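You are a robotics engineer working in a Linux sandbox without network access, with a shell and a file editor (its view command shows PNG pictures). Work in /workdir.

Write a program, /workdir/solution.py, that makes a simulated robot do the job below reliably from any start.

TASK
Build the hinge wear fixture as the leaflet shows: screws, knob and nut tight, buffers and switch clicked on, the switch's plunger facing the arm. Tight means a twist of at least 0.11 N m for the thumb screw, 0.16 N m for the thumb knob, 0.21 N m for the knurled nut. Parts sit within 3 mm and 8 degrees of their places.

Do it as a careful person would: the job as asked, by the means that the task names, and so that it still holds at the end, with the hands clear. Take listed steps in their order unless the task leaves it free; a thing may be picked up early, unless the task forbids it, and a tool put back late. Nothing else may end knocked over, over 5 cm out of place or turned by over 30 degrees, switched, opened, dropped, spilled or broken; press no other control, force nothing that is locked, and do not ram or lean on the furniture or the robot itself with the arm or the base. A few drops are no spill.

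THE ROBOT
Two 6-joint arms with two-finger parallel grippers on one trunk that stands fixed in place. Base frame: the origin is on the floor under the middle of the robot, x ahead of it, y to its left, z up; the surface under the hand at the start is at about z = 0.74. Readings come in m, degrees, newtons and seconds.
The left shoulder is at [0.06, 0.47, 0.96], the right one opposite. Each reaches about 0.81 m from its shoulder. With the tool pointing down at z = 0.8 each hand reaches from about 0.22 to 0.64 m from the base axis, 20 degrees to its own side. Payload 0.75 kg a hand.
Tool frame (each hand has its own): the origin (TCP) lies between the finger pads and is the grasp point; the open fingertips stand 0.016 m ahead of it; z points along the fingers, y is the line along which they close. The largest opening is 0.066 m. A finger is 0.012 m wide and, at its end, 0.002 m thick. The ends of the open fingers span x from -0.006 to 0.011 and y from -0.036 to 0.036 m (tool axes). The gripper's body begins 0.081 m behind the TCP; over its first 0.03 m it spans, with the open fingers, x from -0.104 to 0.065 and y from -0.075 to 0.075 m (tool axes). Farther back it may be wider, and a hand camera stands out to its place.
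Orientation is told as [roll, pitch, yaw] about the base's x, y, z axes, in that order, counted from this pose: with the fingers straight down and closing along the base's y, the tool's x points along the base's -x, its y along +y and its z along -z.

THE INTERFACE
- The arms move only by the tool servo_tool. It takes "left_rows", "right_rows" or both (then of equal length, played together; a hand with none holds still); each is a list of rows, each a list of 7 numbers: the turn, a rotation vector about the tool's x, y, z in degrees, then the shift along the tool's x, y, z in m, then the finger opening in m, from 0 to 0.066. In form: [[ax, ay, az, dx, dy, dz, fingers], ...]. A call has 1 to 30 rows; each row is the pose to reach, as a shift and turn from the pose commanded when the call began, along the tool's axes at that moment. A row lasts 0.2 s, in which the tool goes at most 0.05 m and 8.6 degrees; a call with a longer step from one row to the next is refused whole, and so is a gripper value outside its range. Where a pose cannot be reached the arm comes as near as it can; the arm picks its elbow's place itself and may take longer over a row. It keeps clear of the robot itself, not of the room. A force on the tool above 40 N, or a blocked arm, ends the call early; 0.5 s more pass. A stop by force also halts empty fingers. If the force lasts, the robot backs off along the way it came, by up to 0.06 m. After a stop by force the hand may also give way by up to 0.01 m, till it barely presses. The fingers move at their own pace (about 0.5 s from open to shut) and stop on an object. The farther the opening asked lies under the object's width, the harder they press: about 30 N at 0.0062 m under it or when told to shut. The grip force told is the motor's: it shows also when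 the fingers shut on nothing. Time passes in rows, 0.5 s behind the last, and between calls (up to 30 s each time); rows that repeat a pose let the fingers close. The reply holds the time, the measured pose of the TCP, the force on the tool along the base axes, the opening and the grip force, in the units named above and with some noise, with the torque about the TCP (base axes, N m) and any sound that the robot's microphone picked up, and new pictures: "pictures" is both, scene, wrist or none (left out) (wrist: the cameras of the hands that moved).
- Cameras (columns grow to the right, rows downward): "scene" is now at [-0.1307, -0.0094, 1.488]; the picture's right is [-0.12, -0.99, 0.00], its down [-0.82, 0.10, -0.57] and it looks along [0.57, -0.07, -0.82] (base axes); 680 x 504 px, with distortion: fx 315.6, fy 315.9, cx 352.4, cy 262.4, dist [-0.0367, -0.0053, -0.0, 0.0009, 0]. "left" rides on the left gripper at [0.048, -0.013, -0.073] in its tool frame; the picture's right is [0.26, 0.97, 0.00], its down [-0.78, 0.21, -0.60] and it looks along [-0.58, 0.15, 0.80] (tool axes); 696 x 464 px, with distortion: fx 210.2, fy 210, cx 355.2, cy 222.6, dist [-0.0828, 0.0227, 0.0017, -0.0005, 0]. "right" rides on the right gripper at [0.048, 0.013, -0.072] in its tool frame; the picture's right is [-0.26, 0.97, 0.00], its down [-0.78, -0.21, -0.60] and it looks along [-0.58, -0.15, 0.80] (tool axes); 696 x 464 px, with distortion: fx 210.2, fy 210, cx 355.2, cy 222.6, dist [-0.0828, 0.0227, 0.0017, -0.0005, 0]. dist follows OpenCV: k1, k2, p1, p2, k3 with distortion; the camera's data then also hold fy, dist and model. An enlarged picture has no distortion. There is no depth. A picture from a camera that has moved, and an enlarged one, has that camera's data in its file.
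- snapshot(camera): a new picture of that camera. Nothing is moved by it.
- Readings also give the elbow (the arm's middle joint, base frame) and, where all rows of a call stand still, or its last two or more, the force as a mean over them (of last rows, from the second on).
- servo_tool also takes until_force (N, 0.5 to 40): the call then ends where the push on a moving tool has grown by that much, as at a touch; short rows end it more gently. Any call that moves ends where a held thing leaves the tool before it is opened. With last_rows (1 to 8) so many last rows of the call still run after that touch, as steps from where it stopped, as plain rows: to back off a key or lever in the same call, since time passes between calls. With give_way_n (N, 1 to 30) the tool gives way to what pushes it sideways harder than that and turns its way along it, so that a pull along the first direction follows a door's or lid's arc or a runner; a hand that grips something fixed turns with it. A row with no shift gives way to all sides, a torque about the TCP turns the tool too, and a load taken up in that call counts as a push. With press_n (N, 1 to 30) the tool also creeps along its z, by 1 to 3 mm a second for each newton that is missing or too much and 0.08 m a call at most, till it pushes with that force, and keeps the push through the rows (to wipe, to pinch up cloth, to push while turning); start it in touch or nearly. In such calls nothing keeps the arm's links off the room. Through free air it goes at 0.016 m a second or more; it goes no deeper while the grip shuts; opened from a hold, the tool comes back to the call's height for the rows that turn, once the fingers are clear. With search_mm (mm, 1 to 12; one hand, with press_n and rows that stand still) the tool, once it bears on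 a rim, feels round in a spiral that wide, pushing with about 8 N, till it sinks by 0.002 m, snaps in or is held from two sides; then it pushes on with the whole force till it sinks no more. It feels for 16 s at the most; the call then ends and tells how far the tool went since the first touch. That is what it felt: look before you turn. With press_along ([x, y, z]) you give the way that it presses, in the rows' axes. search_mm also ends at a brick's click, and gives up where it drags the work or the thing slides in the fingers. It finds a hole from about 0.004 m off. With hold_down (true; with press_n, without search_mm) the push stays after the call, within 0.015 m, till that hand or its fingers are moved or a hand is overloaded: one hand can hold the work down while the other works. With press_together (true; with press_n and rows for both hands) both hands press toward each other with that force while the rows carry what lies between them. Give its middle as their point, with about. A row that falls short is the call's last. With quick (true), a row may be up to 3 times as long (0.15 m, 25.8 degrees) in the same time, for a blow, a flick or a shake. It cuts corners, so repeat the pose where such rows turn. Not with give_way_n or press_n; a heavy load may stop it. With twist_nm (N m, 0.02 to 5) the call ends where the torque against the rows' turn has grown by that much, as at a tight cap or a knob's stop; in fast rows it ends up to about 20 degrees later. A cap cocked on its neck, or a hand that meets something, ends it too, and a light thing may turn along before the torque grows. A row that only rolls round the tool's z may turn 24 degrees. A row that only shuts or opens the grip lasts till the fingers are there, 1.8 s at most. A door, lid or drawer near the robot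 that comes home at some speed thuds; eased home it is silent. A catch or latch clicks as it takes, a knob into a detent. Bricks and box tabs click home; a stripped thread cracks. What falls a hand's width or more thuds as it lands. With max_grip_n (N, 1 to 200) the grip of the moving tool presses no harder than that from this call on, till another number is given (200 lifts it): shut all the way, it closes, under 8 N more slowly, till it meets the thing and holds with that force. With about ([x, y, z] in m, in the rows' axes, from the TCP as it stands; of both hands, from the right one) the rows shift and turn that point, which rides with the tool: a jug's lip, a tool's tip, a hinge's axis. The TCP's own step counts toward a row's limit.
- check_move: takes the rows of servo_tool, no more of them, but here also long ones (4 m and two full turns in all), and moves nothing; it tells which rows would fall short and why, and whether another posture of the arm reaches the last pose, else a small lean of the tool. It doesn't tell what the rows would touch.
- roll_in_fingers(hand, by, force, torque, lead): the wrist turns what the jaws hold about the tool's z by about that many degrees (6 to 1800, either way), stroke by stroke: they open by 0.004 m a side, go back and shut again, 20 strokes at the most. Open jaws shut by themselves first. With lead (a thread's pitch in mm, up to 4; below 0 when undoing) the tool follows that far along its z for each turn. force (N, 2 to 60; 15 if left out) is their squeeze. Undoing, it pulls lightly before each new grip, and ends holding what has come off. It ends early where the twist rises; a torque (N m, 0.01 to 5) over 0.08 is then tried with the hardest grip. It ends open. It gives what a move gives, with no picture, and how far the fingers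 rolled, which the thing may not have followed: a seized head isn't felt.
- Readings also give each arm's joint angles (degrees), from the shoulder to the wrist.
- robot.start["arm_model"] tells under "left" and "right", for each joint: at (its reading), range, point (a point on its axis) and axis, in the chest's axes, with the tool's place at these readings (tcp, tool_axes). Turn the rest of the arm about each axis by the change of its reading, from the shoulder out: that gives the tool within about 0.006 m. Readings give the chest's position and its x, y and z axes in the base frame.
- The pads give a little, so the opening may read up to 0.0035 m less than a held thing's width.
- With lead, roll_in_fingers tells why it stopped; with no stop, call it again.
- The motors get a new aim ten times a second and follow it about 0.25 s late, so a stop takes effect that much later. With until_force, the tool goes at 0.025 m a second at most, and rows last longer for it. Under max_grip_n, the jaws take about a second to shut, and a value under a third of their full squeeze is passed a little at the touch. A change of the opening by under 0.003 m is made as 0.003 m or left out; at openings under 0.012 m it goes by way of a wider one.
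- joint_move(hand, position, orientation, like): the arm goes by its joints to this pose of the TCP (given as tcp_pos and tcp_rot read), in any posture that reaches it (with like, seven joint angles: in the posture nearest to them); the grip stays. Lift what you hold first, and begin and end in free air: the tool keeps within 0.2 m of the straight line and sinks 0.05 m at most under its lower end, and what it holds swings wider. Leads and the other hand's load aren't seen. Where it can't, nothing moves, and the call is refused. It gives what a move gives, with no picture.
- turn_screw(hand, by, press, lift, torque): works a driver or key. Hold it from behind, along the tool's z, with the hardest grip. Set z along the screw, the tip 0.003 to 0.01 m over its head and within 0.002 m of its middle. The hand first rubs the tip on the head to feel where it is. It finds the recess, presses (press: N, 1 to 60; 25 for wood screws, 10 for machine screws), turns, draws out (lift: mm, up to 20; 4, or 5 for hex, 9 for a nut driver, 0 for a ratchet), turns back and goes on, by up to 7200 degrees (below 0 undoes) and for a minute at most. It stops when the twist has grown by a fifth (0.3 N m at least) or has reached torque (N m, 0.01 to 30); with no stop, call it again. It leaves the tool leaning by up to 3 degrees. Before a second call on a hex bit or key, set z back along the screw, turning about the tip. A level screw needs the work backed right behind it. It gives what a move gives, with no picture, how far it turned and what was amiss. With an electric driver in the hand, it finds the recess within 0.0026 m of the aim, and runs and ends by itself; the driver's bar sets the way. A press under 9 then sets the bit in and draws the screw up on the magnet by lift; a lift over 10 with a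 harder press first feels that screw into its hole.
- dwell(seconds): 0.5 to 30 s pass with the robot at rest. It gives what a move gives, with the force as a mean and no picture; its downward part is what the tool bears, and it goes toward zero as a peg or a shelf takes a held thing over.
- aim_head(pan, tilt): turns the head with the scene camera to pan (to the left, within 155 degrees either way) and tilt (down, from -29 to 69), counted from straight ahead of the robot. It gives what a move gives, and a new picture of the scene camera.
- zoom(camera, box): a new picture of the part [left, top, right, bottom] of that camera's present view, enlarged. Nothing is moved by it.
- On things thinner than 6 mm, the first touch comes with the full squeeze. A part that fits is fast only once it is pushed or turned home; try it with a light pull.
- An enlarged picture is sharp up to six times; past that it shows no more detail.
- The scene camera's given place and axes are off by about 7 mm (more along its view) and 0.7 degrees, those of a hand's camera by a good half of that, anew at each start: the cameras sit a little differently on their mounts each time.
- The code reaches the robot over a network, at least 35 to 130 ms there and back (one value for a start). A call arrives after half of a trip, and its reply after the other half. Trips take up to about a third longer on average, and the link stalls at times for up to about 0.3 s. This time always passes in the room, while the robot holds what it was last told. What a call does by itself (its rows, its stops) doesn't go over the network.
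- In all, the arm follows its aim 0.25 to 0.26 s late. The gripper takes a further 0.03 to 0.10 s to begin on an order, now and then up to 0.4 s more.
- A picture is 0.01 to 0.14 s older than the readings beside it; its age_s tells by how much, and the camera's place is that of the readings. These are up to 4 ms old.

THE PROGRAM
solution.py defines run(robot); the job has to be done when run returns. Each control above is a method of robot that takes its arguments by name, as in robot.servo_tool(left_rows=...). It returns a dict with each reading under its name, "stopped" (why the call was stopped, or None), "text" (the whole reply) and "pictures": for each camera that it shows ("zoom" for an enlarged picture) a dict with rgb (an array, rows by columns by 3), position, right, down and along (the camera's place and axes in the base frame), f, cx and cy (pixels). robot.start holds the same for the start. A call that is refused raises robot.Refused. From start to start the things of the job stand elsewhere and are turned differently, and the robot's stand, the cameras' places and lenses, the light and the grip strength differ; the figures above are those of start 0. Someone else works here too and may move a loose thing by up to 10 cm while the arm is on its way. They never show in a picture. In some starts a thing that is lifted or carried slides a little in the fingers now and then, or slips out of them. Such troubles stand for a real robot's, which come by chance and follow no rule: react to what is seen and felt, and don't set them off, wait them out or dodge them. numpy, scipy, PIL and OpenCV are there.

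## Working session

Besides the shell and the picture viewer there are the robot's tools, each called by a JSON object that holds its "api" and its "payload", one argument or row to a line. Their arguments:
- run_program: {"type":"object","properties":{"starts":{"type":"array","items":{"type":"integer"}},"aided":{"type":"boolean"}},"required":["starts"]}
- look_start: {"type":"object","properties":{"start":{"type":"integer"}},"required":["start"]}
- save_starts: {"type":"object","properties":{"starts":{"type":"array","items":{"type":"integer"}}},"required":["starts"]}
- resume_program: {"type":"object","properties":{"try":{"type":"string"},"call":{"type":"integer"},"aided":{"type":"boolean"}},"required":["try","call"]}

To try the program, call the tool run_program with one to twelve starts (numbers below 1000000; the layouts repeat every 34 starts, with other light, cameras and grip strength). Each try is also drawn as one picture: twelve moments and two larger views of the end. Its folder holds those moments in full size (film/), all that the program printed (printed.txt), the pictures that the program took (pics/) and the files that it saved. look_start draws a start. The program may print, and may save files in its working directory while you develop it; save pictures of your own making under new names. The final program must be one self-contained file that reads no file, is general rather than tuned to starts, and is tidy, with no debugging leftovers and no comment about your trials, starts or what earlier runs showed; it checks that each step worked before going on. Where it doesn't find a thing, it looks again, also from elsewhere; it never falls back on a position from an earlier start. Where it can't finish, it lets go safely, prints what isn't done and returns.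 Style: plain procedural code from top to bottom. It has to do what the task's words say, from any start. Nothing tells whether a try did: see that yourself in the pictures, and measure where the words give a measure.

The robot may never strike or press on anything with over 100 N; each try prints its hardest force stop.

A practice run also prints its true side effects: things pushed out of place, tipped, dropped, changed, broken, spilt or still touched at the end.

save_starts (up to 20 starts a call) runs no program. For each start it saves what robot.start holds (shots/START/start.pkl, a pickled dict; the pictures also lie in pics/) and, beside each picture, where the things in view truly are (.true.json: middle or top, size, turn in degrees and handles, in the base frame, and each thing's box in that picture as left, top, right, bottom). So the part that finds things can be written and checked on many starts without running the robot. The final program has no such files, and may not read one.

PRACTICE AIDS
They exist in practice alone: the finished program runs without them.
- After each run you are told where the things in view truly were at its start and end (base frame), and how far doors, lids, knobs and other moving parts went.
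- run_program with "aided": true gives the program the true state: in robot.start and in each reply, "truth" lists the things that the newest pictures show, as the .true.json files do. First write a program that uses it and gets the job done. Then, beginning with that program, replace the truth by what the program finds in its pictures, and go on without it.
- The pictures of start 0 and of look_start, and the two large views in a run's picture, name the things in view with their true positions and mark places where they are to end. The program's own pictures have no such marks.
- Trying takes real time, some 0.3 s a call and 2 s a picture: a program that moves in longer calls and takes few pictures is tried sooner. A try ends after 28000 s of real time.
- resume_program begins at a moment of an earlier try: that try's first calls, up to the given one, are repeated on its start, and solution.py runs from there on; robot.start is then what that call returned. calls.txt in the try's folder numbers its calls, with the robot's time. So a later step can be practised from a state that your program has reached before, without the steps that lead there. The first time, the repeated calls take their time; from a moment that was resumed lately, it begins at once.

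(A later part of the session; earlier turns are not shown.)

```bash
cd /workdir/src; cat p7_survey.py
```

```text
# --------------------------------------------------------------------------------------- survey

# Colours against that of the table, as logarithms: brightness, red over green, blue over both.
COLOURS = {"table": (0, 0, 0), "shade": (-0.45, 0.01, -0.02), "grey": (0, -0.06, 0.17), "black": (-1, -0.07, 0.18),
           "navy": (-0.4, -0.28, 0.56), "blue": (-0.4, -0.48, 0.9), "green": (-0.6, -0.6, 0.03),
           "brass": (-0.1, 0.05, -0.34), "yellow": (-0.3, 0.11, -0.92), "gold": (-0.25, 0.17, -0.59),
           "wood": (-0.45, 0.22, -0.31), "copper": (-0.6, 0.44, -0.53), "orange": (-0.55, 0.52, -0.85),
           "red": (-0.8, 0.95, -0.47), "purple": (-0.45, 0.42, 0.6), "white": (0.28, -0.02, 0.06)}
COLOUR_NUMBERS = {name: number for number, name in enumerate(COLOURS)}
TAKEN = -1
LEAFLET_HEIGHT = 280
DECK_EDGE, DECK_HEIGHT = 208, 62
SADDLE_HEIGHT = 16
# The rolls and pitches at which a part that is not round may lie when it is not upright.
TUMBLES = {"bracket": [(20, 0), (-20, 0), (0, 15), (0, -15), (105, 0), (-105, 0), (0, 99), (0, -124)],
           "door arm": [(20, 0), (-20, 0), (0, 9), (0, -9)],
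           "switch": [(90, 0), (-90, 0), (180, 0), (35, 0), (-35, 0), (0, 25), (0, -25), (0, 90), (0, -90)]}


def top_view(lens, camera):
    """Enlarged pictures of the table, joined to one as from straight above with a pixel for each mm."""
    eye, size = lens.T[:3, 3], np.array(lens.rgb.shape[1::-1])
    above = Record(T=shift(*eye) @ turn("z", -90) @ turn("x", 180), f=eye[2], centre=map_pixels(eye))
    pixels = project(lens, box(150, 880, -760, 760, 0, 0))
    low, high = np.maximum(pixels.min(0), 0), np.minimum(pixels.max(0), size)
    tile = (high - low) / [4, 2] + 8
    total, weights = 0, 1e-6
    for corner in np.transpose(grid(np.linspace(low[0], high[0] - tile[0], 4), (low[1], high[1] - tile[1]))):
        view = zoomed(camera, np.r_[corner, corner + tile], lens.T)
        rays = np.array([[1, 0, -view.centre[0]], [0, 1, -view.centre[1]], [0, 0, view.f]])
        H = [[above.f, 0, above.centre[0]], [0, above.f, above.centre[1]], [0, 0, 1]] \
            @ (inverse(above.T) @ view.T)[:3, :3] @ rays
        rows, columns = (np.minimum(np.arange(n), np.arange(n)[::-1]) for n in view.rgb.shape[:2])
        weight = cv2.warpPerspective(np.minimum.outer(rows, columns).astype(np.float32), H, MAP_SIZE)[..., None]
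        total = total + weight * cv2.warpPerspective(view.rgb, H, MAP_SIZE, flags=cv2.INTER_CUBIC)
        weights = weights + weight
    return make_view((total / weights).astype(np.uint8), above.T, above.f, above.centre)


def colour_numbers(view):
    """The nearest known colour for each pixel of a top view; off the table, the pixels count as taken."""
    colours = np.log(view.soft + 8) @ np.array([[1 / 3, 1, -0.5], [1 / 3, -1, -0.5], [1 / 3, 0, 1]], np.float32)
    small, lit = colours[::4, ::4], view.layers[::4, ::4, 0] > 60
    table = np.median(small[40:130, 40:340][lit[40:130, 40:340]], axis=0)
    for tolerance in (2.5, 1.5, 1):
        bare = length((small - table) / [0.14, 0.025, 0.04], axis=2)[..., None] < tolerance
        sums = sum(cv2.GaussianBlur(np.dstack([small * bare, bare]), (0, 0), s) * k for s, k in ((8, 1), (40, 0.05)))
        table = sums[..., :3] / (sums[..., 3:] + 1e-9)
    colours = (colours - cv2.resize(table, MAP_SIZE)) * np.float32([0.25, 1.4, 1])
    known = np.float32(list(COLOURS.values())) * np.float32([0.25, 1.4, 1])
    numbers = (2 * colours @ known.T - (known ** 2).sum(1)).argmax(2).astype(np.int8)
    numbers[numbers == COLOUR_NUMBERS["white"]] = COLOUR_NUMBERS["grey"]
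    bare = max(patches(length(colours, axis=2) < 0.06, 15), key=cv2.contourArea)
    numbers[paint(np.zeros(numbers.shape, np.uint8), bare, 1) == 0] = TAKEN
    return numbers


def coloured(numbers, colours):
    return np.isin(numbers, [COLOUR_NUMBERS[colour] for colour in colours.split("/")])


def patches(mask, width):
    """The outlines of the mask's areas that are wider than the width, holes counted in."""
    def outlines(image):
        return cv2.findContours(image, cv2.RETR_EXTERNAL, cv2.CHAIN_APPROX_SIMPLE)[0]

    whole = cv2.drawContours(np.zeros(mask.shape, np.uint8), outlines(mask.astype(np.uint8)), -1, 1, cv2.FILLED)
    kernel = cv2.getStructuringElement(cv2.MORPH_ELLIPSE, (width, width))
    return [points[:, 0] for points in outlines(cv2.morphologyEx(whole, cv2.MORPH_OPEN, kernel))]


def sketch(view, thing, T):
    """The thing's silhouette, with 1 for its main colour and 2 for the other, and where that begins in the view."""
    pieces = sorted(thing.solids, key=lambda piece: moved(T, piece.middle)[2])
    pixels = [project(view, moved(T, piece.points)) for piece in pieces]
    low = np.floor(np.vstack(pixels).min(0)).astype(int) - 5
    image = np.zeros((np.ceil(np.vstack(pixels).max(0)).astype(int) + 6 - low)[::-1], np.uint8)
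    for piece, points in zip(pieces, pixels):
        paint(image, points - low, 1 if piece is thing.solids[0] else len(thing.colours))
    return image, low


def window(low, shape):
    return np.ix_(*(np.clip(np.arange(a, a + n), 0, most - 1) for a, n, most in zip(low[::-1], shape, MAP_SIZE[::-1])))


def likeness(view, thing, T, reach):
    """How well the colours of a top view match the thing near the pose, and the pose that matches best."""
    image, low = sketch(view, thing, T)
    numbers = view.numbers[window(low - reach, np.add(image.shape, 2 * reach))]
    main, other, bare = (np.float32(coloured(numbers, c)) for c in (thing.colours[0], thing.colours[-1], "table"))
    other *= 5 if thing.name == "switch" else 1
    kernel = np.ones((3, 3))
    core = cv2.erode(np.uint8(image == 1), kernel)
    rim = (cv2.dilate(image, kernel, iterations=4) > 0) & (cv2.dilate(image, kernel) == 0)
    scores = sum(cv2.matchTemplate(seen, np.float32(where), cv2.TM_CCORR)
                 for seen, where in ((main - bare / 2, core), (other - bare / 4, image == 2), (-main, rim)))
    row, column = np.unravel_index(scores.argmax(), scores.shape)
    scale = 1 - moved(T, thing.middle)[2] / view.f
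    return scores.max() / (core.sum() + np.sum(image == 2)), shift((reach - row) * scale, (reach - column) * scale) @ T


def take_out(view, thing):
    """Marks the pixels that the thing accounts for."""
    image, low = sketch(view, thing, thing.T)
    area = window(low, image.shape)
    numbers = view.numbers[area]
    for k, colour in enumerate(thing.colours):
        near = cv2.dilate(np.uint8(image == k + 1), np.ones((5, 5))) > 0
        numbers[near & (coloured(numbers, colour) | (k > 0) | (thing.width > 0))] = TAKEN
    view.numbers[area] = numbers


def rested(view, thing, T):
    """The pose, moved along the line of sight till the thing rests on what is under it."""
    eye, points = view.T[:3, 3], np.vstack([corners(thing.solids), thing.middle * [1, 1, 0]])
    for _ in range(2):
        at, ray = moved(T, points), eye - moved(T, thing.middle)
        T = shift(*ray / ray[2] * (view.ground[map_cells(at)] - at[:, 2]).max()) @ T
    return T


def attitudes(thing):
    """The ways in which the thing may lie, and how unlikely each is."""
    if not thing.round:
        ways = [(yaw, 0, 0) for yaw in range(0, 360, 4)]
        ways += [(yaw, roll, pitch) for yaw in range(0, 360, 12) for roll, pitch in TUMBLES.get(thing.name, ())]
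        yaws, rolls, pitches = np.transpose(ways)
        return turn("z", yaws) @ turn("x", rolls) @ turn("y", pitches), 0.15 * ((rolls != 0) | (pitches != 0))
    yaws, tilts = grid(range(0, 360, 15), range(0, 91 if thing.even else 181, 15))
    yaws, tilts = (angles[((yaws == 0) | (tilts % 180 > 0)) & (thing.stands | (tilts > 40))] for angles in (yaws, tilts))
    return turn("z", yaws) @ turn("y", tilts), 0.11 * (tilts % 90 > 0) + 0.05 * (tilts != 90 * (not thing.stands))


def find(view, thing):
    """Looks for the thing all over a top view; gives its likely poses, the best one first."""
    main = np.float32(coloured(view.numbers, thing.colours[0]))
    size = np.sqrt(np.prod(np.sort(np.ptp(thing.solids[0].points, axis=0))[1:]))
    density = cv2.blur(cv2.blur(main, (int(size * 0.7),) * 2), (int(size * 0.5),) * 2)
    if "washer" in thing.name:
        density *= 1 + cv2.dilate(np.uint8(view.ground == SADDLE_HEIGHT), np.ones((31, 31)))
    turns, doubts = attitudes(thing)
    found = []
    for enough in (1.75, 1.75, 1.75, 1.75, 1.3, 1.3, 1.3, 1.3):
        row, column = np.unravel_index(density.argmax(), density.shape)
        if density[row, column] < 0.15 or any(entry[0] > enough for entry in found):
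            break
        cv2.circle(density, (int(column), int(row)), int(size), 0, cv2.FILLED)
        starts = shift(880 - row, 760 - column) @ turns @ shift(*-thing.solids[0].middle)
        matches = [likeness(view, thing, rested(view, thing, T), int(0.35 * size + 6) + 60 * (thing.name == "door arm"))
                   for T in starts]
        scores = np.array([score for score, _ in matches]) - doubts
        if scores.max() < 0.2:
            continue
        scores += thing.round * (lean(turns) % 180 < 1)
        for _ in range(12 if thing.round else 4):
            k = scores.argmax()
            T, tip = rested(view, thing, matches[k][1]), 5 if doubts[k] > 0.1 else 0.1
            errors = freedom(moved(T, thing.middle), (tip, tip, 4), (4, 4, 4))
            edges = fit(view, thing.shape, T, errors, 10, (3, 2, 1.5, 1, 0.7, 0.5))
            on_saddle = "washer" in thing.name and abs(T[2, 3] - SADDLE_HEIGHT) < 1 and doubts[k] == 0
            in_vain = sum(length(moved(T, thing.middle)[:2] - place[:2]) < 20 for place in thing.sought_at)
            found.append((likeness(view, thing, edges.T, 1)[0] + edges.support - doubts[k] + on_saddle / 2 - in_vain / 5,
                          rested(view, thing, tidied(thing, edges.T))))
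            found[-1] += (likeness(view, thing, edges.T, 1)[0], edges.support) #D
            scores[differences(thing, turns, turns[k]) < 20] = -1
    found.sort(key=lambda entry: -entry[0])
    state.scores = np.array([(f[0], f[2], f[3], lean(f[1])) for f in found]) #D
    found = [f[:2] for f in found] #D
    return [T for score, T in found if score > max(0.9, found[0][0] - 0.25)]


def differences(thing, poses, T):
    """By how many degrees the thing lies otherwise in the poses than in T."""
    return np.max([angle_between(poses[..., :3, k], T[:3, k]) for k in ((2,) if thing.round else (0, 2))], axis=0)


def note_surroundings(view):
    """Notes the robot's deck, and the leaflet and whatever else stands at the back, as obstacles."""
    state.surroundings = np.zeros(MAP_SIZE[::-1], np.float32)
    lines = cv2.morphologyEx(np.log(view.layers[..., 0] + 8), cv2.MORPH_GRADIENT, np.ones((3, 3))) > 0.15
    lines &= cv2.dilate(np.uint8(view.numbers == TAKEN), np.ones((15, 15))) == 0
    marked = lines | (view.numbers > COLOUR_NUMBERS["shade"])
    for points in patches(np.pad(marked, ((1, 0), (0, 0)), constant_values=True), 61):
        if points[:, 1].min() < 5:
            paint(state.surroundings, points, LEAFLET_HEIGHT)
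    state.surroundings = cv2.dilate(state.surroundings, np.ones((11, 11)))
    paint(state.surroundings, map_pixels(box(0, DECK_EDGE, -760, 760, 0, 0)), DECK_HEIGHT)


def read_table(view, whole):
    """Finds the things that have no known place in a top view; in one of the whole table, the fixture too."""
    state.report = [] #D
    view.numbers, view.ground = colour_numbers(view), np.zeros(MAP_SIZE[::-1], np.float32)
    if whole:
        state.spare = cv2.distanceTransform(np.uint8(view.numbers != TAKEN), cv2.DIST_L2, 3)
    for thing in sorted(state.things.values(), key=lambda thing: thing.base is None and thing is not state.fixture):
        if thing is state.fixture and whole:
            poses = find(view, thing)
            if not poses:
                raise Trouble("the fixture is not to be seen")
            thing.T = poses[0] if thing.T is None else thing.T
            move_fixture(poses[0])
        elif thing.T is None:
            thing.guesses = find(view, thing)
            if not thing.guesses:
                continue
            thing.T = thing.guesses[0]
        state.report.append((thing.name, state.scores)) #D
        take_out(view, thing)
        view.blockers.append((thing.shape, thing.T, 1.0))
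        if not thing.width:
            view.ground = np.maximum(view.ground, cv2.erode(height_map([thing]), np.ones((5, 5))))
        if thing is state.fixture:
            if whole:
                note_surroundings(view)
            view.numbers[state.surroundings > 0] = TAKEN


def scene_view():
    park(*HANDS)
    picture = state.robot.aim_head(pan=0, tilt=55)["pictures"]["scene"]
    T = state.scene_error @ told_pose(picture)
    return top_view(make_view(picture["rgb"], T, picture["f"], (picture["cx"], picture["cy"])), "scene")


def survey():
    """Finds the fixture and all loose things anew."""
    view = scene_view()
    for thing in placed(state.fixture):
        thing.T = thing.T if thing.base else None
    read_table(view, True)
    show_table(view) #D


def look_for(thing):
    """Looks for a thing that the head's camera has missed, from above with the hands' cameras."""
    for hand, x, y in product(HANDS, (420, 560), (80, 330)):
        if thing.T is None:
            arm = state.arms[hand]
            tools = tool_poses(*grid(range(-90, 91, 15), (15, 30), range(0, 360, 15)))
            tools[:, :3, 3] = [x, y * np.sign(SHOULDER[hand][1]), 340] - (tools @ arm.mount)[:, :3, 3]
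            bring_over(hand, tools[np.argmin(posture_costs(hand, tools, 0) - lean(tools @ arm.mount) / 5)])
            arm.lens.T = camera_pose(hand)
            view = top_view(arm.lens, hand)
            read_table(view, False)
            show_table(view) #D
    if thing.T is None:
        raise Trouble(f"the {thing.name} is nowhere to be seen")
```

```bash
cd /workdir/src; cat p8_handle.py
```

```text
# ------------------------------------------------------------------------------------- handling

def centre(thing):
    return moved(thing.T, thing.middle)


def tidied(thing, T):
    """The pose with an even thing's top up, a nearly upright one upright, and a round one's y axis level."""
    if thing.even and lean(T) > 90:
        T = T @ upside_down(thing)
    if min(lean(T), 180 - lean(T)) < 6:
        middle = moved(T, thing.middle)
        T = shift(*middle) @ aligning(T[:3, 2], np.array([0, 0, np.sign(T[2, 2])])) @ shift(*-middle) @ T
    elif thing.round:
        T = T @ turn("z", heading(T[2, :2]))
    return T


def move_fixture(T):
    change = T @ inverse(state.fixture.T)
    for thing in placed():
        if thing is state.fixture or thing.base:
            thing.T = change @ thing.T


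def in_the_way(*left_out):
    """What may hide a thing from a camera, apart from the things left out."""
    return [(thing.shape, thing.T, 1.0) for thing in placed(*left_out)] \
        + [(arm.held.shape, true_tool(hand) @ arm.grip, 1.5) for hand, arm in state.arms.items() if arm.held]


def pixels_per_mm(view, point):
    return view.f / length(point - view.T[:3, 3])


def spot(hand, thing, slack):
    """Finds a thing within slack of its place in the hand's camera, and tells how it has moved."""
    view = hand_view(hand, moved(thing.T, thing.cloud), 2 * slack + 4)
    view.blockers += in_the_way(thing)
    old, before = thing.T, centre(thing)

    def attempt(T, tip):
        middle = moved(T, thing.middle)
        return fit(view, thing.shape, T, freedom(middle, (tip, tip, 6), (slack, slack, 2)),
                   int(1.4 * slack * pixels_per_mm(view, middle)), (8, 6, 4, 3, 2, 1.5, 1))

    found = attempt(old, 0.5 if abs(wrapped(4 * lean(old))) < 12 else 5)
    others = thing.guesses[1:6] if found.support < (0.9 if thing.round else 0.75) else []
    if found.support < 0.7 and thing.round and not thing.base:
        turns = attitudes(thing)[0]
        others += [shift(*before) @ R @ shift(*-thing.middle) for R in turns[::len(turns) // 40 | 1]]
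    elif found.support < 0.7 and not thing.base:
        pivot = thing.solids[0].middle
        rolls, pitches = grid(range(-24, 25, 12), range(-20, 21, 10))
        others += list(old @ shift(*pivot) @ turn("x", rolls) @ turn("y", pitches) @ shift(*-pivot))
    for T in others:
        other = attempt(T, 8)
        found = other if other.support > found.support + 0.05 else found
    show("spot " + thing.name, view, found) #D
    if found.support < (0.45 if thing.base else 0.6):
        raise Trouble(f"the {thing.name} is not where it was")
    new = tidied(thing, found.T)
    axis = new[:3, 2] * (-1 if thing.even and new[:3, 2] @ old[:3, 2] < 0 else 1)
    swing = aligning(old[:3, 2], axis) if thing.round else pose((new @ inverse(old))[:3, :3], (0, 0, 0))
    change = shift(*moved(new, thing.middle)) @ swing @ shift(*-before)
    thing.T, thing.guesses = change @ old, []
    say("spot", centre(thing) - before, to_twist(swing)[:3], "at", centre(thing), lean(thing.T).round()) #D
    return change


def slide(hand, T, speed=0.3):
    """Moves along a straight line to the tool pose."""
    start = true_tool(hand)
    twist = to_twist(inverse(start) @ T)
    shares = np.linspace(0, 1, int(length(twist[3:]) / 12 + length(twist[:3]) / 8) + 2)[1:]
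    goals = joints_for(hand, np.array([start @ from_twist(twist * share) for share in shares]))
    if np.isnan(goals).any():
        raise Trouble("a place is out of reach")
    travel(hand, goals, speed)


def lower(hand, T):
    """Slides slowly to the tool pose, or as far as it goes."""
    with suppress(Blocked):
        slide(hand, T, 0.1)


def miss(hand, T):
    """How far the held thing's foot, else the pads' middle, is from where the tool pose would have it."""
    point = state.arms[hand].grip[:3, 3] if state.arms[hand].held else PAD
    return moved(true_tool(hand), point) - moved(T, point)


def settle(hand, T, tolerance, sag=0):
    """Comes down on the tool pose, again and again with a better aim, till it is met. Gives that aim."""
    aim = shift(z=sag) @ T
    for attempt in range(5):
        if attempt:
            aim = shift(*np.clip(miss(hand, T), -3, 3) * [-0.5, -0.5, -0.4]) @ aim
            slide(hand, shift(z=7) @ aim, 0.2)
        slide(hand, aim, 0.1)
        say("settle", miss(hand, T)) #D
        if length(miss(hand, T) / [1, 1, 3]) < tolerance:
            break
    return aim


def lift(hand):
    """Rises straight up till the fingers and what they hold are clear."""
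    arm, tool = state.arms[hand], true_tool(hand)
    map_room(arm.held)
    points = np.vstack([pair(FINGER_END, arm.gap)] + ([moved(arm.grip, arm.held.cloud)] if arm.held else []))
    heights = np.arange(25, 101, 5)
    rise = heights[np.argmax((room(shift(z=heights) @ tool, points) > 14) | (heights == 100))] + 12
    while rise > 0 and not joints_for(hand, shift(z=rise) @ tool)[2] > 18:
        rise -= 5
    slide(hand, shift(z=rise) @ tool)


def grips(hand, width):
    """Whether the fingers have shut on something that wide."""
    return abs(state.arms[hand].gap - width + 1.5) < 3.5


def check_hold(hand):
    """Measures how the held thing sits in the fingers."""
    arm = state.arms[hand]
    thing, tool = arm.held, true_tool(hand)
    if not grips(hand, arm.width):
        raise Trouble(f"the {thing.name} is not in the fingers")
    T = tool @ arm.grip
    view = hand_view(hand, moved(T, thing.cloud), 12)
    pad = moved(tool, PAD)

    def attempt(pivot, slack):
        errors = np.vstack([freedom(pad, (0.5, slack, 1), (slack, 0.4, slack), tool),
                            freedom(T[:3, 3], (0, 0, 5 * (thing.name == "bracket")), 0, T)])
        start = tool @ shift(*PAD) @ turn("y", pivot) @ shift(*-PAD) @ arm.grip
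        return fit(view, thing.shape, start, errors, int(2 * slack * pixels_per_mm(view, pad)), (6, 4, 3, 2, 1.5, 1))

    found = attempt(0, 1.5)
    if found.support < 0.85:
        slipped = best_fit([attempt(pivot, 5) for pivot in (0, -10, 10, -22, 22)])
        say("  slipped?", round(found.support, 2), round(slipped.support, 2)) #D
        found = slipped if slipped.support > found.support + 0.08 else found
    show("hold " + thing.name, view, found) #D
    if found.support < 0.25:
        raise Trouble(f"the {thing.name} sits badly in the fingers")
    say("hold", "gap", round(arm.gap, 1), "turn", to_twist(inverse(tool) @ found.T @ inverse(arm.grip))[:3], "shift", moved(inverse(tool) @ found.T, thing.grips[0].point) - moved(arm.grip, thing.grips[0].point)) #D
    arm.grip = inverse(tool) @ found.T


def pick(hand, thing, tool, width):
    """Takes the thing up with the tool pose, unless it turns out to lie otherwise than was thought."""
    arm, between_pads = state.arms[hand], moved(inverse(thing.T) @ tool, PAD)
    above = max(45, moved(thing.T, thing.cloud)[:, 2].max() - tool[2, 3] + 30)
    arm.opening = FULL_OPENING
    bring_over(hand, shift(z=above) @ tool)
    change = spot(hand, thing, 12)
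    if length(to_twist(change)[:3]) > 10:
        thing.T = tidied(thing, thing.T)
        return False
    map_room(thing)
    opening = widened(width, 10 + np.clip(gripper_room(tool[None], widened(width, 10))[0] - 3, 0, 8))
    tool = change @ tool
    slide(hand, shift(z=26) @ tool)
    tool = spot(hand, thing, 3) @ tool
    arm.opening = opening
    slide(hand, shift(z=18) @ tool, 0.1)
    settle(hand, tool, 1.4)
    if miss(hand, tool)[2] > 3.5:
        raise Trouble(f"the fingers do not get round the {thing.name}")
    grip = inverse(true_tool(hand)) @ thing.T
    arm.grip = shift(y=-moved(grip, between_pads)[1]) @ grip
    arm.held, arm.width, arm.taken_at, thing.T, thing.base = thing, width, tool, None, None
    set_opening(hand, 0)
    lift(hand)
    check_hold(hand)
    return True


def holding_pose(hand, place, planned):
    """The tool pose near the planned one that brings the held thing to the place."""
    arm = state.arms[hand]
    tools = place @ turn("z", np.arange(360.0) if arm.held.round else [0]) @ inverse(arm.grip)
    return tools[length(to_twist(inverse(planned) @ tools)[:, :3], axis=1).argmin()]


def let_go(hand):
    arm = state.arms[hand]
    thing, arm.held = arm.held, None
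    thing.T = tidied(thing, true_tool(hand) @ arm.grip)
    set_opening(hand, arm.width + 7)
    lift(hand)


def touch_down(hand, tool):
    """Lowers the hand to the tool pose or, if that comes first, till it meets something."""
    slide(hand, shift(z=12) @ tool)
    for height in (6, 2, -2):
        lower(hand, shift(z=height) @ tool)
        if miss(hand, tool)[2] > height + 3:
            break
    say("touch down", miss(hand, tool)) #D


def put_down(hand, place, planned):
    thing = state.arms[hand].held
    bring_over(hand, shift(z=40) @ planned)
    check_hold(hand)
    touch_down(hand, holding_pose(hand, place, planned))
    let_go(hand)
    thing.T = shift(z=place[2, 3] - thing.T[2, 3]) @ thing.T


def fetch(thing, seat, aside=False):
    """Gets the thing into a hand in a way that suits the seat; with aside, onto a free place of the table."""
    for _ in range(7):
        look_for(thing)
        thing.sought_at.append(centre(thing))
        move = route(thing, seat, aside)
        if pick(move.hand, thing, move.pick, move.width):
            thing.sought_at = []
            if thing.even and lean(move.place) > 135:
                state.arms[move.hand].grip = state.arms[move.hand].grip @ upside_down(thing)
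            if not move.final:
                put_down(move.hand, move.place, move.put)
            if move.final or aside:
                return move
    raise Trouble(f"the {thing.name} does not come to lie well")


def sight_fixture(hand, target):
    """Measures where the fixture lies from the hand as it stands, most closely at the target, which moves with it."""
    fixture = state.fixture
    view = hand_view(hand, target + np.array(box(-80, 80, -80, 80, 20 - target[2], 10)), 0)
    view.blockers += in_the_way(fixture)
    errors = freedom(target, (0.3, 0.3, 1), (2, 2, 2))
    found = fit(view, fixture.shape, fixture.T, errors, 20, (5, 3, 2, 1.5, 1))
    others = []
    if found.support < 0.99:
        starts = shift(*np.vstack([circle(4.5, 0)[::4], circle(9, 0)[::4]]).T) @ fixture.T
        others += [fit(view, fixture.shape, T, errors, 0, (5, 3, 2, 1)) for T in starts]
    if found.support < 0.75:
        others.append(fit(view, fixture.shape, fixture.T, freedom(target, (0.3, 0.3, 4), (8, 8, 2)), 50, WIDE[3:]))
    for other in others:
        found = other if other.strength > found.strength + 0.015 + 1 / (other.count + 1) else found
    show("seat fixture", view, found) #D
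    if found.count < 20:
        return target
    if found.support < 0.5:
        raise Trouble("the fixture is not where it was")
    say("fixture", moved(found.T @ inverse(fixture.T), target) - target, to_twist(found.T @ inverse(fixture.T))[:3]) #D
    target = moved(found.T @ inverse(fixture.T), target)
    move_fixture(found.T)
    return target


def sight_base(hand, base, target):
    """Measures the fixture, and then more closely the part of it that takes the next one."""
    target = sight_fixture(hand, target)
    view = hand_view(hand, target + np.array(box(-22, 22, -22, 22, -15, 5)), 0)
    view.blockers += in_the_way(base)
    start = base.T
    if base.base:
        start = seat_of(base) @ turn("z", heading((inverse(seat_of(base)) @ base.T)[:3, 0]))
    errors = np.vstack([freedom(start[:3, 3], (0, 0, base.name == "door arm"), 0), freedom(target, 0, (0.7, 0.7, 1.2))])
    found = fit(view, base.shape, start, errors, 0, (12, 8, 6) * bool(base.base) + (4, 3, 2, 1.5, 1))
    show("seat " + base.name, view, found) #D
    say("base", moved(found.T @ inverse(start), target) - target, "strain", round(getattr(found, "strain", 0), 1)) #D
    sound = found.support > 0.5 and found.strain < 3.5
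    if base.base:
        base.T = found.T if sound else start
    elif sound:
        move_fixture(found.T)


def viewing_pose(hand, entry, target):
    """A tool pose over the entry from which the camera looks down on the target past the held thing."""
    arm = state.arms[hand]
    bearing, distance, height = grid(np.radians(range(0, 360, 30)), range(0, 71, 10), (14, 40, 70))
    tools = shift(distance * np.cos(bearing), distance * np.sin(bearing), height) @ entry
    costs = np.minimum(posture_costs(hand, tools, 10) + crowding(gripper_room(tools, arm.gap)), 99)
    cameras = tools @ arm.mount
    sights = target - cameras[:, :3, 3]
    costs += distance / 10 + height / 25 + np.maximum(angle_between(sights, np.array([0, 0, -1.0])) - 48, 0) / 3
    costs += np.maximum(angle_between(sights, cameras[:, :3, 2]) - 35, 0)
    fingers = finger_shape(arm.gap) + finger_roots(arm.gap)
    around = target + np.vstack([circle(7, 0)[::2], circle(35, -10)[::2]])
    for k, tool in enumerate(tools):
        eye, points = arm.mount[:3, 3], moved(inverse(tool), around)
        to_thing = inverse(arm.grip)
        costs[k] += 20 * np.mean(hidden(fingers, eye, points, 1)
                                 | hidden(arm.held.shape, moved(to_thing, eye), moved(to_thing, points), 1))
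    say("lookout", distance[costs.argmin()], height[costs.argmin()], "from vertical", angle_between(sights, np.array([0, 0, -1.0]))[costs.argmin()].round(), "cost", costs.min().round(1)) #D
    return tools[costs.argmin()]
```

```bash
cd /workdir/src; cat p9_job.py
```

```text
# ---------------------------------------------------------------- bringing the fixture within reach

def footprint(T):
    return map_pixels(moved(T, box(-155, 155, -75, 75, 0, 0)))


def lane(goal):
    """For each pixel of the map, how far it is from what the fixture sweeps on its way to the goal."""
    area = paint(np.ones(MAP_SIZE[::-1], np.uint8), np.vstack([footprint(state.fixture.T), footprint(goal)]), 0)
    return cv2.distanceTransform(area, cv2.DIST_L2, 3)


def least_under(thing, distances):
    return distances[map_cells(moved(thing.T, thing.cloud))].min()


def reach_cost(T):
    """How awkward it is, with the fixture at T, to work on it from above and to bring the long parts to it."""
    tools = shift(*moved(T, [(-123, 20, 70), (-123, -20, 70), (-75, 0, 130), (85, 0, 133)]).T) @ TOOL_DOWN
    cost = np.minimum(np.min([posture_costs(hand, tools, 20) for hand in HANDS], axis=0), 99).sum()
    for name, point in (("switch", (20, 52, 76)), ("door arm", (15, 0, 143))):
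        thing, point = state.things[name], moved(T, [point])
        if thing.T is not None and not thing.base:
            hand = HANDS[int(centre(thing)[1] < 0)]
            tool = shift(*point.T) @ tool_poses(heading(point - SHOULDER[hand]), 12, 0)
            cost += min(posture_costs(hand, tool, 20)[0], 6)
    return cost


def working_place():
    """The place for the fixture that is best to reach and disturbs least."""
    start, options = state.fixture.T, []
    square = turn("z", 90 * np.sign(heading(start[:3, 0])))
    for goal in shift(*grid(range(400, 521, 10), range(-100, 101, 10))) @ square:
        nearer, aside = start[0, 3] - goal[0, 3], abs(start[1, 3] - goal[1, 3])
        if aside < 10 + 0.35 * nearer and state.spare[map_cells(moved(goal, box(-150, 150, -70, 70, 0, 0)))].min() > 4:
            cost = np.mean([reach_cost(shift(x, y) @ goal) for x, y in ((0, 0), (4, 5), (4, -5))])
            options.append((cost + abs(nearer) / 60 + aside / 25, goal))
    for _, goal in sorted(options, key=lambda option: option[0]):
        rack = state.things["rack"]
        if rack.T is None or least_under(rack, lane(goal)) > 10:
            return goal
    return start


def leaning_tools(points, opening, rise, distance=0):
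    """Tool poses of all leans with the pads' middle that far short of the points, and what they cost each hand."""
    k, bearing, tilt, spin = grid(range(len(points)), range(-90, 91, 15), range(0, 61, 10), (0, 180))
    tools = shift(*np.array(points)[k].T) @ tool_poses(bearing, tilt, spin) @ shift(*-PAD - [0, 0, distance])
    return tools, tool_costs(tools, opening, rise)


def pulling_tool(hand, point, way, hooks):
    """The best tool pose to pull with: shut fingertips standing on the point, or fingers round a post there."""
    map_room()
    tools, costs = leaning_tools([point + [0, 0, 14 * hooks]], 1 if hooks else 32, 45)
    costs += posture_costs(hand, shift(*way) @ tools, 45)
    costs += 15 * tools[:, 0, 2] ** 2 if hooks else 30 * (1 - abs(tools[:, 0, 1]))
    costs[1 - HANDS.index(hand)] = np.inf
    tool = cheapest(tools, costs)[1]
    tips = moved(tool, [(-1.9, 0, 15.7), (8.1, 0, 15.7)])
    return shift(*(point - tips[tips[:, 2].argmin()]) * hooks) @ tool


def pull_fixture(goal):
    """Draws the fixture to the goal, with one hand pressed into the block's pocket and the other one on a post."""
    fixture = state.fixture
    near = -np.sign(fixture.T[0, 1])
    hook, grip = HANDS if near < 0 else HANDS[::-1]
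    tools, ways = {}, {}
    for hand, point in ((grip, (128.1, near * 50, 44)), (hook, (-103, near * 20, 39.5))):
        ways[hand] = (moved(goal, point) - moved(fixture.T, point)) * [1, 1, 0]
        hold = inverse(fixture.T) @ pulling_tool(hand, moved(fixture.T, point), ways[hand], hand == hook)
        state.arms[hand].opening = 0 if hand == hook else 34
        go_to(hand, joints_for(hand, shift(z=45) @ fixture.T @ hold))
        sight_base(hand, fixture, moved(fixture.T, point))
        tools[hand] = fixture.T @ hold
        slide(hand, shift(z=12) @ tools[hand])
        settle(hand, shift(z=2) @ tools[hand], 1.5)
        say("pull", hand, 180 - lean(tools[hand]), heading(tools[hand][:3, 2]), to_twist(hold)[3:], miss(hand, tools[hand]), ways[hand]) #D
    set_opening(grip, 0)
    slide(hook, shift(z=-4) @ tools[hook], 0.1)
    tools[hook] = shift(-3.5, 0, miss(hook, tools[hook])[2]) @ tools[hook]
    forces = {hook: np.array([-8.0, 0, -12]), grip: np.array([-8.0, 0, 0])}
    ends = np.r_[0, np.linspace(0, 1, int(max(length(way) for way in ways.values()) / 15) + 3), 1]
    for share, end in zip(ends, ends[1:]):
        commands = {}
        for hand, way in ways.items():
            goals = joints_for(hand, shift(*np.outer(way, np.linspace(share, end, 5))) @ tools[hand])
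            loads = [bend(hand, q, forces[hand] * (end > 0 or [0, 0, 1])) for q in goals]
            commands[hand] = (aimed(goals[0], goals) + np.clip(loads, -5, 5))[1:]
        send(commands)
        lags = {hand: miss(hand, shift(*way * end) @ tools[hand]) for hand, way in ways.items()}
        for hand, lag in lags.items():
            forces[hand] = np.clip(forces[hand] - 0.6 * (lag - np.clip(lag, -4, 4)), (-20, -5, -10), (0, 5, 0))
            say("pulled", hand, lag, forces[hand], state.reply[hand + "_force"]) #D
        forces[hook][2] = 0.6 * forces[hook][0] - 10 - state.setbacks
        if abs(lags[hook][2]) > 5 or length(lags[hook]) > 19 or not grips(grip, 15.7):
            break
    for hand in HANDS:
        relax(hand)
    move_fixture(shift(*moved(true_tool(grip), PAD)[:2] - moved(tools[grip], PAD)[:2]) @ fixture.T)
    set_opening(grip, 34)
    for hand in HANDS:
        lift(hand)


def bring_within_reach():
    """Clears the way and draws the fixture nearer, till the fingers can work on it from above."""
    for _ in range(8):
        goal = working_place()
        say("goal", to_twist(goal), reach_cost(goal), "now", to_twist(state.fixture.T), reach_cost(state.fixture.T)) #D
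        now, best = reach_cost(state.fixture.T), reach_cost(goal)
        if now < best + 3 or (now < 99 and length(footprint(state.fixture.T) - footprint(goal), axis=1).max() < 15):
            return
        distances = lane(goal)
        berths = {name: 55 if name == "switch" else 10 for name in STEPS}
        in_lane = [thing for thing in placed()
                   if not thing.base and least_under(thing, distances) < berths.get(thing.name, 0)]
        for thing in sorted(in_lane, key=lambda thing: berths[thing.name] - thing.height):
            state.spare[distances < berths[thing.name] + 8] = 0
            fetch(thing, goal @ on_fixture(thing), aside=True)
        if not in_lane:
            pull_fixture(goal)
        survey()
        checkpoint("cleared" if in_lane else "pulled") #D
    raise Trouble("the fixture does not come within reach")


# ------------------------------------------------------------------------------------- assembly

def step(base, seat, depth, stop=0, twist=0, clicks=False, hang=8.5, tilt=8):
    """Where a part sits on its base, how far it slides on, how much higher it may hang at first, how much it may tilt.

    At the stop above its seat, a thread takes it, to be tightened to the twist in N m, or a catch that clicks.
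    """
    return Record(base=base, seat=shift(*seat), depth=depth, stop=stop, twist=twist, clicks=clicks,
                  hang=stop or hang, tilt=tilt)


STEPS = {"bracket": step("fixture", (-75, 0, 40), 4.5, hang=0, tilt=1.6),
         "first screw": step("bracket", (-48, 20, -7), 12, 5.5, 0.11),
         "second screw": step("bracket", (-48, -20, -7), 12, 5.5, 0.11),
         "thrust washer": step("bracket", (0, 0, 5), 80),
         "bearing": step("bracket", (0, 0, 9), 76),
         "door arm": step("bracket", (0, 0, 23), 62, hang=0.5),
         "bush": step("bracket", (0, 0, 24), 61, hang=10.5),
         "sleeve": step("bracket", (0, 0, 43), 42),
         "top washer": step("bracket", (0, 0, 63), 22),
         "knob": step("bracket", (0, 0, 67.5), 17.5, 7.5, 0.16),
         "black disc": step("door arm", (160, 0, 12), 53),
         "silver disc": step("door arm", (160, 0, 24), 41),
         "gold disc": step("door arm", (160, 0, 36), 29),
         "nut": step("door arm", (160, 0, 48), 17, 7.5, 0.21),
         "switch": step("fixture", (20, 52, 46.7), 8.2, 1.5, clicks=True),
         "first buffer": step("fixture", (128.1, 50, 55.2), 11.8, 1.5, clicks=True),
         "second buffer": step("fixture", (128.1, -50, 55.2), 11.8, 1.5, clicks=True)}


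def on_fixture(thing):
    """The part's pose in the fixture's frame when all is built."""
    if thing is state.fixture:
        return np.eye(4)
    return on_fixture(state.things[STEPS[thing.name].base]) @ STEPS[thing.name].seat


def built_before(thing, seat):
    """The fixture and the parts that come before the thing, as they will stand when the thing's seat is there."""
    names = ["fixture", *STEPS]
    return [Record(solids=other.solids, T=seat @ inverse(on_fixture(thing)) @ on_fixture(other))
            for other in map(state.things.get, names[:names.index(thing.name)])]


def seat_of(thing):
    return state.things[STEPS[thing.name].base].T @ STEPS[thing.name].seat


def raised(thing):
    """How high the part is above its seat."""
    return (inverse(seat_of(thing)) @ thing.T)[2, 3]


def sits(thing, T, height):
    """Whether the part in the pose T is on its seat, or straight above it by no more than the height."""
    off = inverse(seat_of(thing)) @ T
    return length(off[:2, 3]) < 3 and off[2, 3] < height + 3 and lean(off) < STEPS[thing.name].tilt


def slide_on(hand, tool, task):
    """Lowers the held part from its entry to its stop; tells how high above the seat it comes to rest.

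    Where it catches, it is lifted a little and tried with another aim.
    """
    depth, stop = task.depth, task.stop
    slide(hand, shift(z=depth + 11) @ tool)
    sag = max(depth + 11 - miss(hand, tool)[2], 0)
    aim = shift(z=-depth - 3) @ settle(hand, shift(z=depth + 3) @ tool, 0.7, sag)
    height, caught_at, catches = depth + 3, depth, 0
    while True:
        height = max(height - 8, stop - 4)
        lower(hand, shift(z=height) @ aim)
        off = miss(hand, tool)
        say("  down", round(height, 1), off, state.reply[hand + "_force"]) #D
        if off[2] < stop + 2.5 and height < stop:
            return off[2]
        if off[2] > height + 4:
            catches, caught_at = 1 + catches * (off[2] > caught_at - 5), min(caught_at, off[2])
            if catches > (3 if off[2] < task.hang + 2.5 else 8):
                return off[2]
            radius = 1.1 * np.sqrt(catches - 1) if off[2] > depth - 2.5 else 0.25 * (catches - 1)
            search = radius * np.array([np.cos(2.4 * catches), np.sin(2.4 * catches)])
            aim, height = shift(*search - 0.6 * np.clip(off[:2], -2, 2)) @ aim, off[2] + 3
            slide(hand, shift(z=height + 1) @ aim, 0.15)


def put_on(thing):
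    """Fetches the part and slides it onto its seat, as far as it goes without turning or force."""
    task = STEPS[thing.name]
    base = state.things[task.base]
    move = fetch(thing, seat_of(thing))
    hand = move.hand
    checkpoint("fetched " + thing.name) #D
    for attempt in range(4):
        map_room()
        target = moved(seat_of(thing), [0, 0, task.depth])
        tool = holding_pose(hand, seat_of(thing), move.put)
        lookout = viewing_pose(hand, shift(z=task.depth) @ tool, target)
        if not attempt:
            bring_over(hand, shift(z=12) @ lookout)
        slide(hand, lookout)
        check_hold(hand)
        sight_base(hand, base, target)
        tool = holding_pose(hand, seat_of(thing), move.put)
        state.clicked = False
        height = slide_on(hand, tool, task)
        if height < task.hang + 2.5:
            break
        slide(hand, shift(z=task.depth + 14) @ tool)
    else:
        raise Trouble(f"the {thing.name} does not go on")
    relax(hand)
    checkpoint("on " + thing.name) #D
    let_go(hand)
    thing.base, thing.T = base, shift(z=height) @ seat_of(thing)
    check_seat(hand, thing, task.hang)


def ease_in(bush):
    """Works the door arm to and fro across the pin, so that the bush drops into its hole."""
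    door_arm = state.things["door arm"]
    map_room(door_arm)
    tools = door_arm.T @ grasps(door_arm)[0]
    hand, tool = cheapest(tools, tool_costs(tools, door_arm.width + 12, 60))
    arm = state.arms[hand]
    arm.opening = door_arm.width + 16
    bring_over(hand, shift(z=60) @ tool)
    slide(hand, shift(z=15) @ tool)
    settle(hand, tool, 1.4)
    relax(hand)
    set_opening(hand, 0)
    tool = true_tool(hand)
    hole = moved(inverse(tool), door_arm.T[:3, 3]) #D
    for angle in np.radians(state.chance.uniform(0, 360) + 157.5 * np.arange(10)):
        way = np.array([np.cos(angle), np.sin(angle), 0])
        goal = joints_for(hand, shift(*5 * way + [0, 0, 1]) @ tool)
        rows = spaced(hand, aimed(arm.q, [goal]) + bend(hand, goal, 2.5 * way), 0.05)
        send({hand: rows + rows[-1:]})
        say("stir", moved(true_tool(hand), hole)[:2] - door_arm.T[:2, 3], state.reply[hand + "_force"]) #D
    relax(hand)
    set_opening(hand, door_arm.width + 12)
    lift(hand)
    check_seat(hand, bush, STEPS["bush"].hang)


def check_seat(hand, thing, height):
    """Sees that the part sits on its seat, or at most by the height above it.

    The first look is from where the hand is, if one is given; in doubt, it looks from other sides too.
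    """
    looks = []
    while len(looks) < 3:
        if looks or not hand:
            map_room()
            tools, costs = leaning_tools([moved(thing.T, [0, 0, thing.height])], FULL_OPENING, 10, 45)
            hand, tool = cheapest(tools, costs + state.chance.uniform(0, 12, costs.shape))
            bring_over(hand, tool)
        set_opening(hand, FULL_OPENING)
        sight_fixture(hand, centre(thing))
        seat = seat_of(thing)
        view = hand_view(hand, moved(thing.T, thing.cloud), 14)
        view.blockers += in_the_way(thing)
        errors = freedom(moved(seat, thing.grips[0].point * [0, 0, 1]), 1, (0.7, 0.7, 3))
        found = best_fit([fit(view, thing.shape, shift(z=z) @ seat, errors, 0, (8, 6, 4, 3, 2, 1.5, 1))
                          for z in range(0, int(height) + 13, 3)])
        show("check " + thing.name, view, found) #D
        off = to_twist(inverse(seat) @ found.T)
        say("check", thing.name, off) #D
        if found.support > 0.45 and sits(thing, found.T, height):
            thing.T = seat @ (shift(z=off[5] * (off[5] > 2.3)) if thing.round else turn("z", off[2]))
            return
        looks.append(found)
    if best_fit(looks).support > 0.55:
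        thing.T = best_fit(looks).T
    else:
        thing.T = thing.base = None
    raise Trouble(f"the {thing.name} does not sit on its seat")


def tighten(thing):
    """Screws the part down stroke by stroke, and then slowly up to its twist."""
    task = STEPS[thing.name]
    map_room(thing)
    opening, spins = thing.width + 7, np.arange(-150, 151, 5)
    tools = seat_of(thing) @ shift(z=thing.height - 4) @ turn("z", np.arange(360)) @ TOOL_DOWN @ shift(-1, 0, -PAD[2])
    hand = cheapest(tools, tool_costs(tools, opening, 20))[0]
    arm, angles = state.arms[hand], joints_for(hand, tools)[:, 5]
    tools = tools[abs(angles - spins[:, None]).argmin(1)]
    blocked = np.flatnonzero(np.r_[True, gripper_room(tools, opening) < 3, True])
    k = np.diff(blocked).argmax()
    tool, first, last = tools[blocked[k]], spins[blocked[k]], spins[blocked[k + 1] - 2]
    say("tighten", hand, first, last) #D
    arm.opening = FULL_OPENING
    bring_over(hand, shift(z=task.stop + 28) @ tool)
    tool = shift(*spot(hand, thing, 2)[:2, 3]) @ tool
    arm.opening = opening + 6
    slide(hand, shift(z=task.stop + 18) @ tool, 0.1)

    def grip_anew():
        rest = arm.command * [1, 1, 1, 1, 1, 0]
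        back = [rest + [0, 0, 0, 0, 0, angle] for angle in np.linspace(arm.q[5], first, int(abs(arm.q[5] - first) / 23) + 2)]
        send({hand: back[:1] * 2 + back + back[-1:]}, [arm.opening] + [opening] * (len(back) + 2))
        say("   at", miss(hand, tool)) #D
        if length(miss(hand, tool)) > 2.3:
            slide(hand, shift(z=7) @ tool, 0.2)
            settle(hand, tool, 0.8)
            relax(hand)
        set_opening(hand, 0)
        if not grips(hand, thing.width):
            raise Trouble(f"the fingers miss the {thing.name}")

    def roll(angle, **options):
        rows = [arm.command + [0, 0, 0, 0, 0, a] for a in np.linspace(0, angle, int(angle / 9) + 2)[1:]]
        reply = send({hand: rows + rows[-1:]}, **options)
        return np.inf if reply["stopped"] else (arm.command - arm.q - friction(arm.q))[5] / JOINT_GIVE[5]

    def snug():
        """Turns on in small steps till the twist is well over what is asked; tells the most that was felt."""
        grip_anew()
        twists = [0]
        while max(twists) < 1.4 * task.twist and len(twists) < 12 and arm.command[5] + 4 < last:
            twists.append(roll(4))
        say("snug", np.array(twists), round(arm.gap, 1), state.reply[hand + "_wrist_torque"]) #D
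        return max(twists)

    turned, felt = 0, []
    while sum(twist > 1.4 * task.twist for twist in felt) < 2 and sum(twist > 1.1 * task.twist for twist in felt) < 4:
        if turned > 360 * (task.depth + 5):
            raise Trouble(f"the {thing.name} turns without getting tight")
        if felt and felt[-1] > 0.8 * task.twist:
            felt.append(snug())
        else:
            grip_anew()
            felt = [min(roll(last - first, twist_nm=task.twist), task.twist)]
            say("stroke", turned, round(felt[0], 3), round(arm.gap, 1), state.reply[hand + "_wrist_torque"]) #D
        turned += last - first
    set_opening(hand, opening)
    thing.T = seat_of(thing)
    lift(hand)
    check_seat(hand, thing, 0)


def press_home(thing):
    """Presses on the part with the fingertips, harder and harder, till it clicks or is down on its seat."""
    task = STEPS[thing.name]
    opening, state.clicked = 0 if task.clicks else 14, False
    map_room(thing)
    hand, tool = cheapest(*leaning_tools([moved(thing.T, [0, 0, thing.height + 6])], opening + 1, 35))
    state.arms[hand].opening = FULL_OPENING
    bring_over(hand, shift(z=30) @ tool)
    tool = shift(*spot(hand, thing, 2)[:2, 3]) @ tool
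    set_opening(hand, opening)
    settle(hand, shift(z=5) @ tool, 0.7)
    with suppress(Blocked):
        slide(hand, shift(z=-2) @ tool, 0.05)
        levels = [miss(hand, tool)[2]] * 2
        for force in range(4, 37, 4):
            sunk = levels[0] - levels[-2] > raised(thing) - 1.5 and levels[-2] - levels[-1] < 0.4
            if state.clicked or (sunk and force > 12 and not task.clicks):
                break
            goal = joints_for(hand, shift(z=levels[-1]) @ tool)
            load = bend(hand, goal, [0, 0, -force])
            rows = spaced(hand, [goal - droop(goal) + load + np.clip(load / 0.3, -1, 1) * friction(goal)], 0.1)
            send({hand: rows + rows[-1:]})
            levels.append(miss(hand, tool)[2])
            say("press", force, miss(hand, tool), state.reply[hand + "_force"], state.clicked) #D
    thing.T = seat_of(thing)
    lift(hand)
    check_seat(hand, thing, 0)
    if task.clicks and not state.clicked and state.setbacks < 3:
        raise Trouble(f"the {thing.name} does not click")


def mount(thing):
    task = STEPS[thing.name]
    if state.setbacks and thing.base:
        with suppress(Trouble):
            check_seat(None, thing, task.hang)
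        if not thing.base:
            survey()
    if state.setbacks and not thing.base and thing.name == "first screw":
        bracket = state.things["bracket"]
        if bracket.base and sits(bracket, bracket.T, 0):
            check_seat(None, bracket, 0)
        mount(bracket)
    if not thing.base or not sits(thing, thing.T, task.hang):
        put_on(thing)
        checkpoint("put " + thing.name) #D
    if thing.name == "bush" and raised(thing) > 6:
        ease_in(thing)
    if task.twist:
        tighten(thing)
    elif not state.clicked if task.clicks else thing.round and raised(thing) > 2.3:
        press_home(thing)


# -------------------------------------------------------------------------------------- the job

def prepare():
    """Finds the fixture, learns the errors of the arms and of the head's camera from it, and finds the parts."""
    view = scene_view()
    read_table(view, True)
    calibrate()
    fixture = state.fixture
    found = fit(make_view(view.rgb, view.T, view.f, view.centre), fixture.shape, fixture.T,
                freedom(view.T[:3, 3], 0.7, 7), 30, WIDE[5:])
    say("scene", found.support, to_twist(fixture.T @ inverse(found.T))) #D
    if found.support > 0.6:
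        state.scene_error = fixture.T @ inverse(found.T) @ state.scene_error
    survey()


def clear_hands():
    """Sets down what a hand still holds where it came from, lets go and parks the arms."""
    for hand, arm in state.arms.items():
        if state.room is None:
            travel(hand, [parking(hand)])
        elif arm.held and grips(hand, arm.width):
            lift(hand)
            bring_over(hand, shift(z=40) @ arm.taken_at)
            touch_down(hand, arm.taken_at)
            let_go(hand)
        elif length(arm.q - parking(hand)) > 5:
            arm.held = None
            relax(hand)
            set_opening(hand, arm.opening or arm.gap + 9)
            lift(hand)
    park(*HANDS)


def persist(action, *things):
    """Does the action. After a setback it clears the hands, looks at everything anew and tries another way."""
    for state.setbacks in range(7):
        try:
            if state.setbacks:
                clear_hands()
            if state.setbacks and action is not prepare:
                survey()
                bring_within_reach()
            action(*things)
            return
        except (Trouble, state.robot.Refused, ValueError, np.linalg.LinAlgError) as trouble:
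            print("Setback:", trouble)
            say("SETBACK", trouble); state.room is None or checkpoint("setback") #D
            if state.setbacks >= 3: break #D
            if not isinstance(trouble, Trouble): import traceback; say(traceback.format_exc()) #D
    raise Trouble("too many setbacks")


def run(robot):
    start_up(robot)
    to_do = list(STEPS)
    try:
        persist(prepare)
        checkpoint("prepared") #D
        persist(bring_within_reach)
        while to_do:
            persist(mount, state.things[to_do[0]])
            checkpoint("mounted " + to_do[0]) #D
            to_do.pop(0)
    except Trouble:
        print("Not done:", ", ".join(to_do))
    clear_hands()
```

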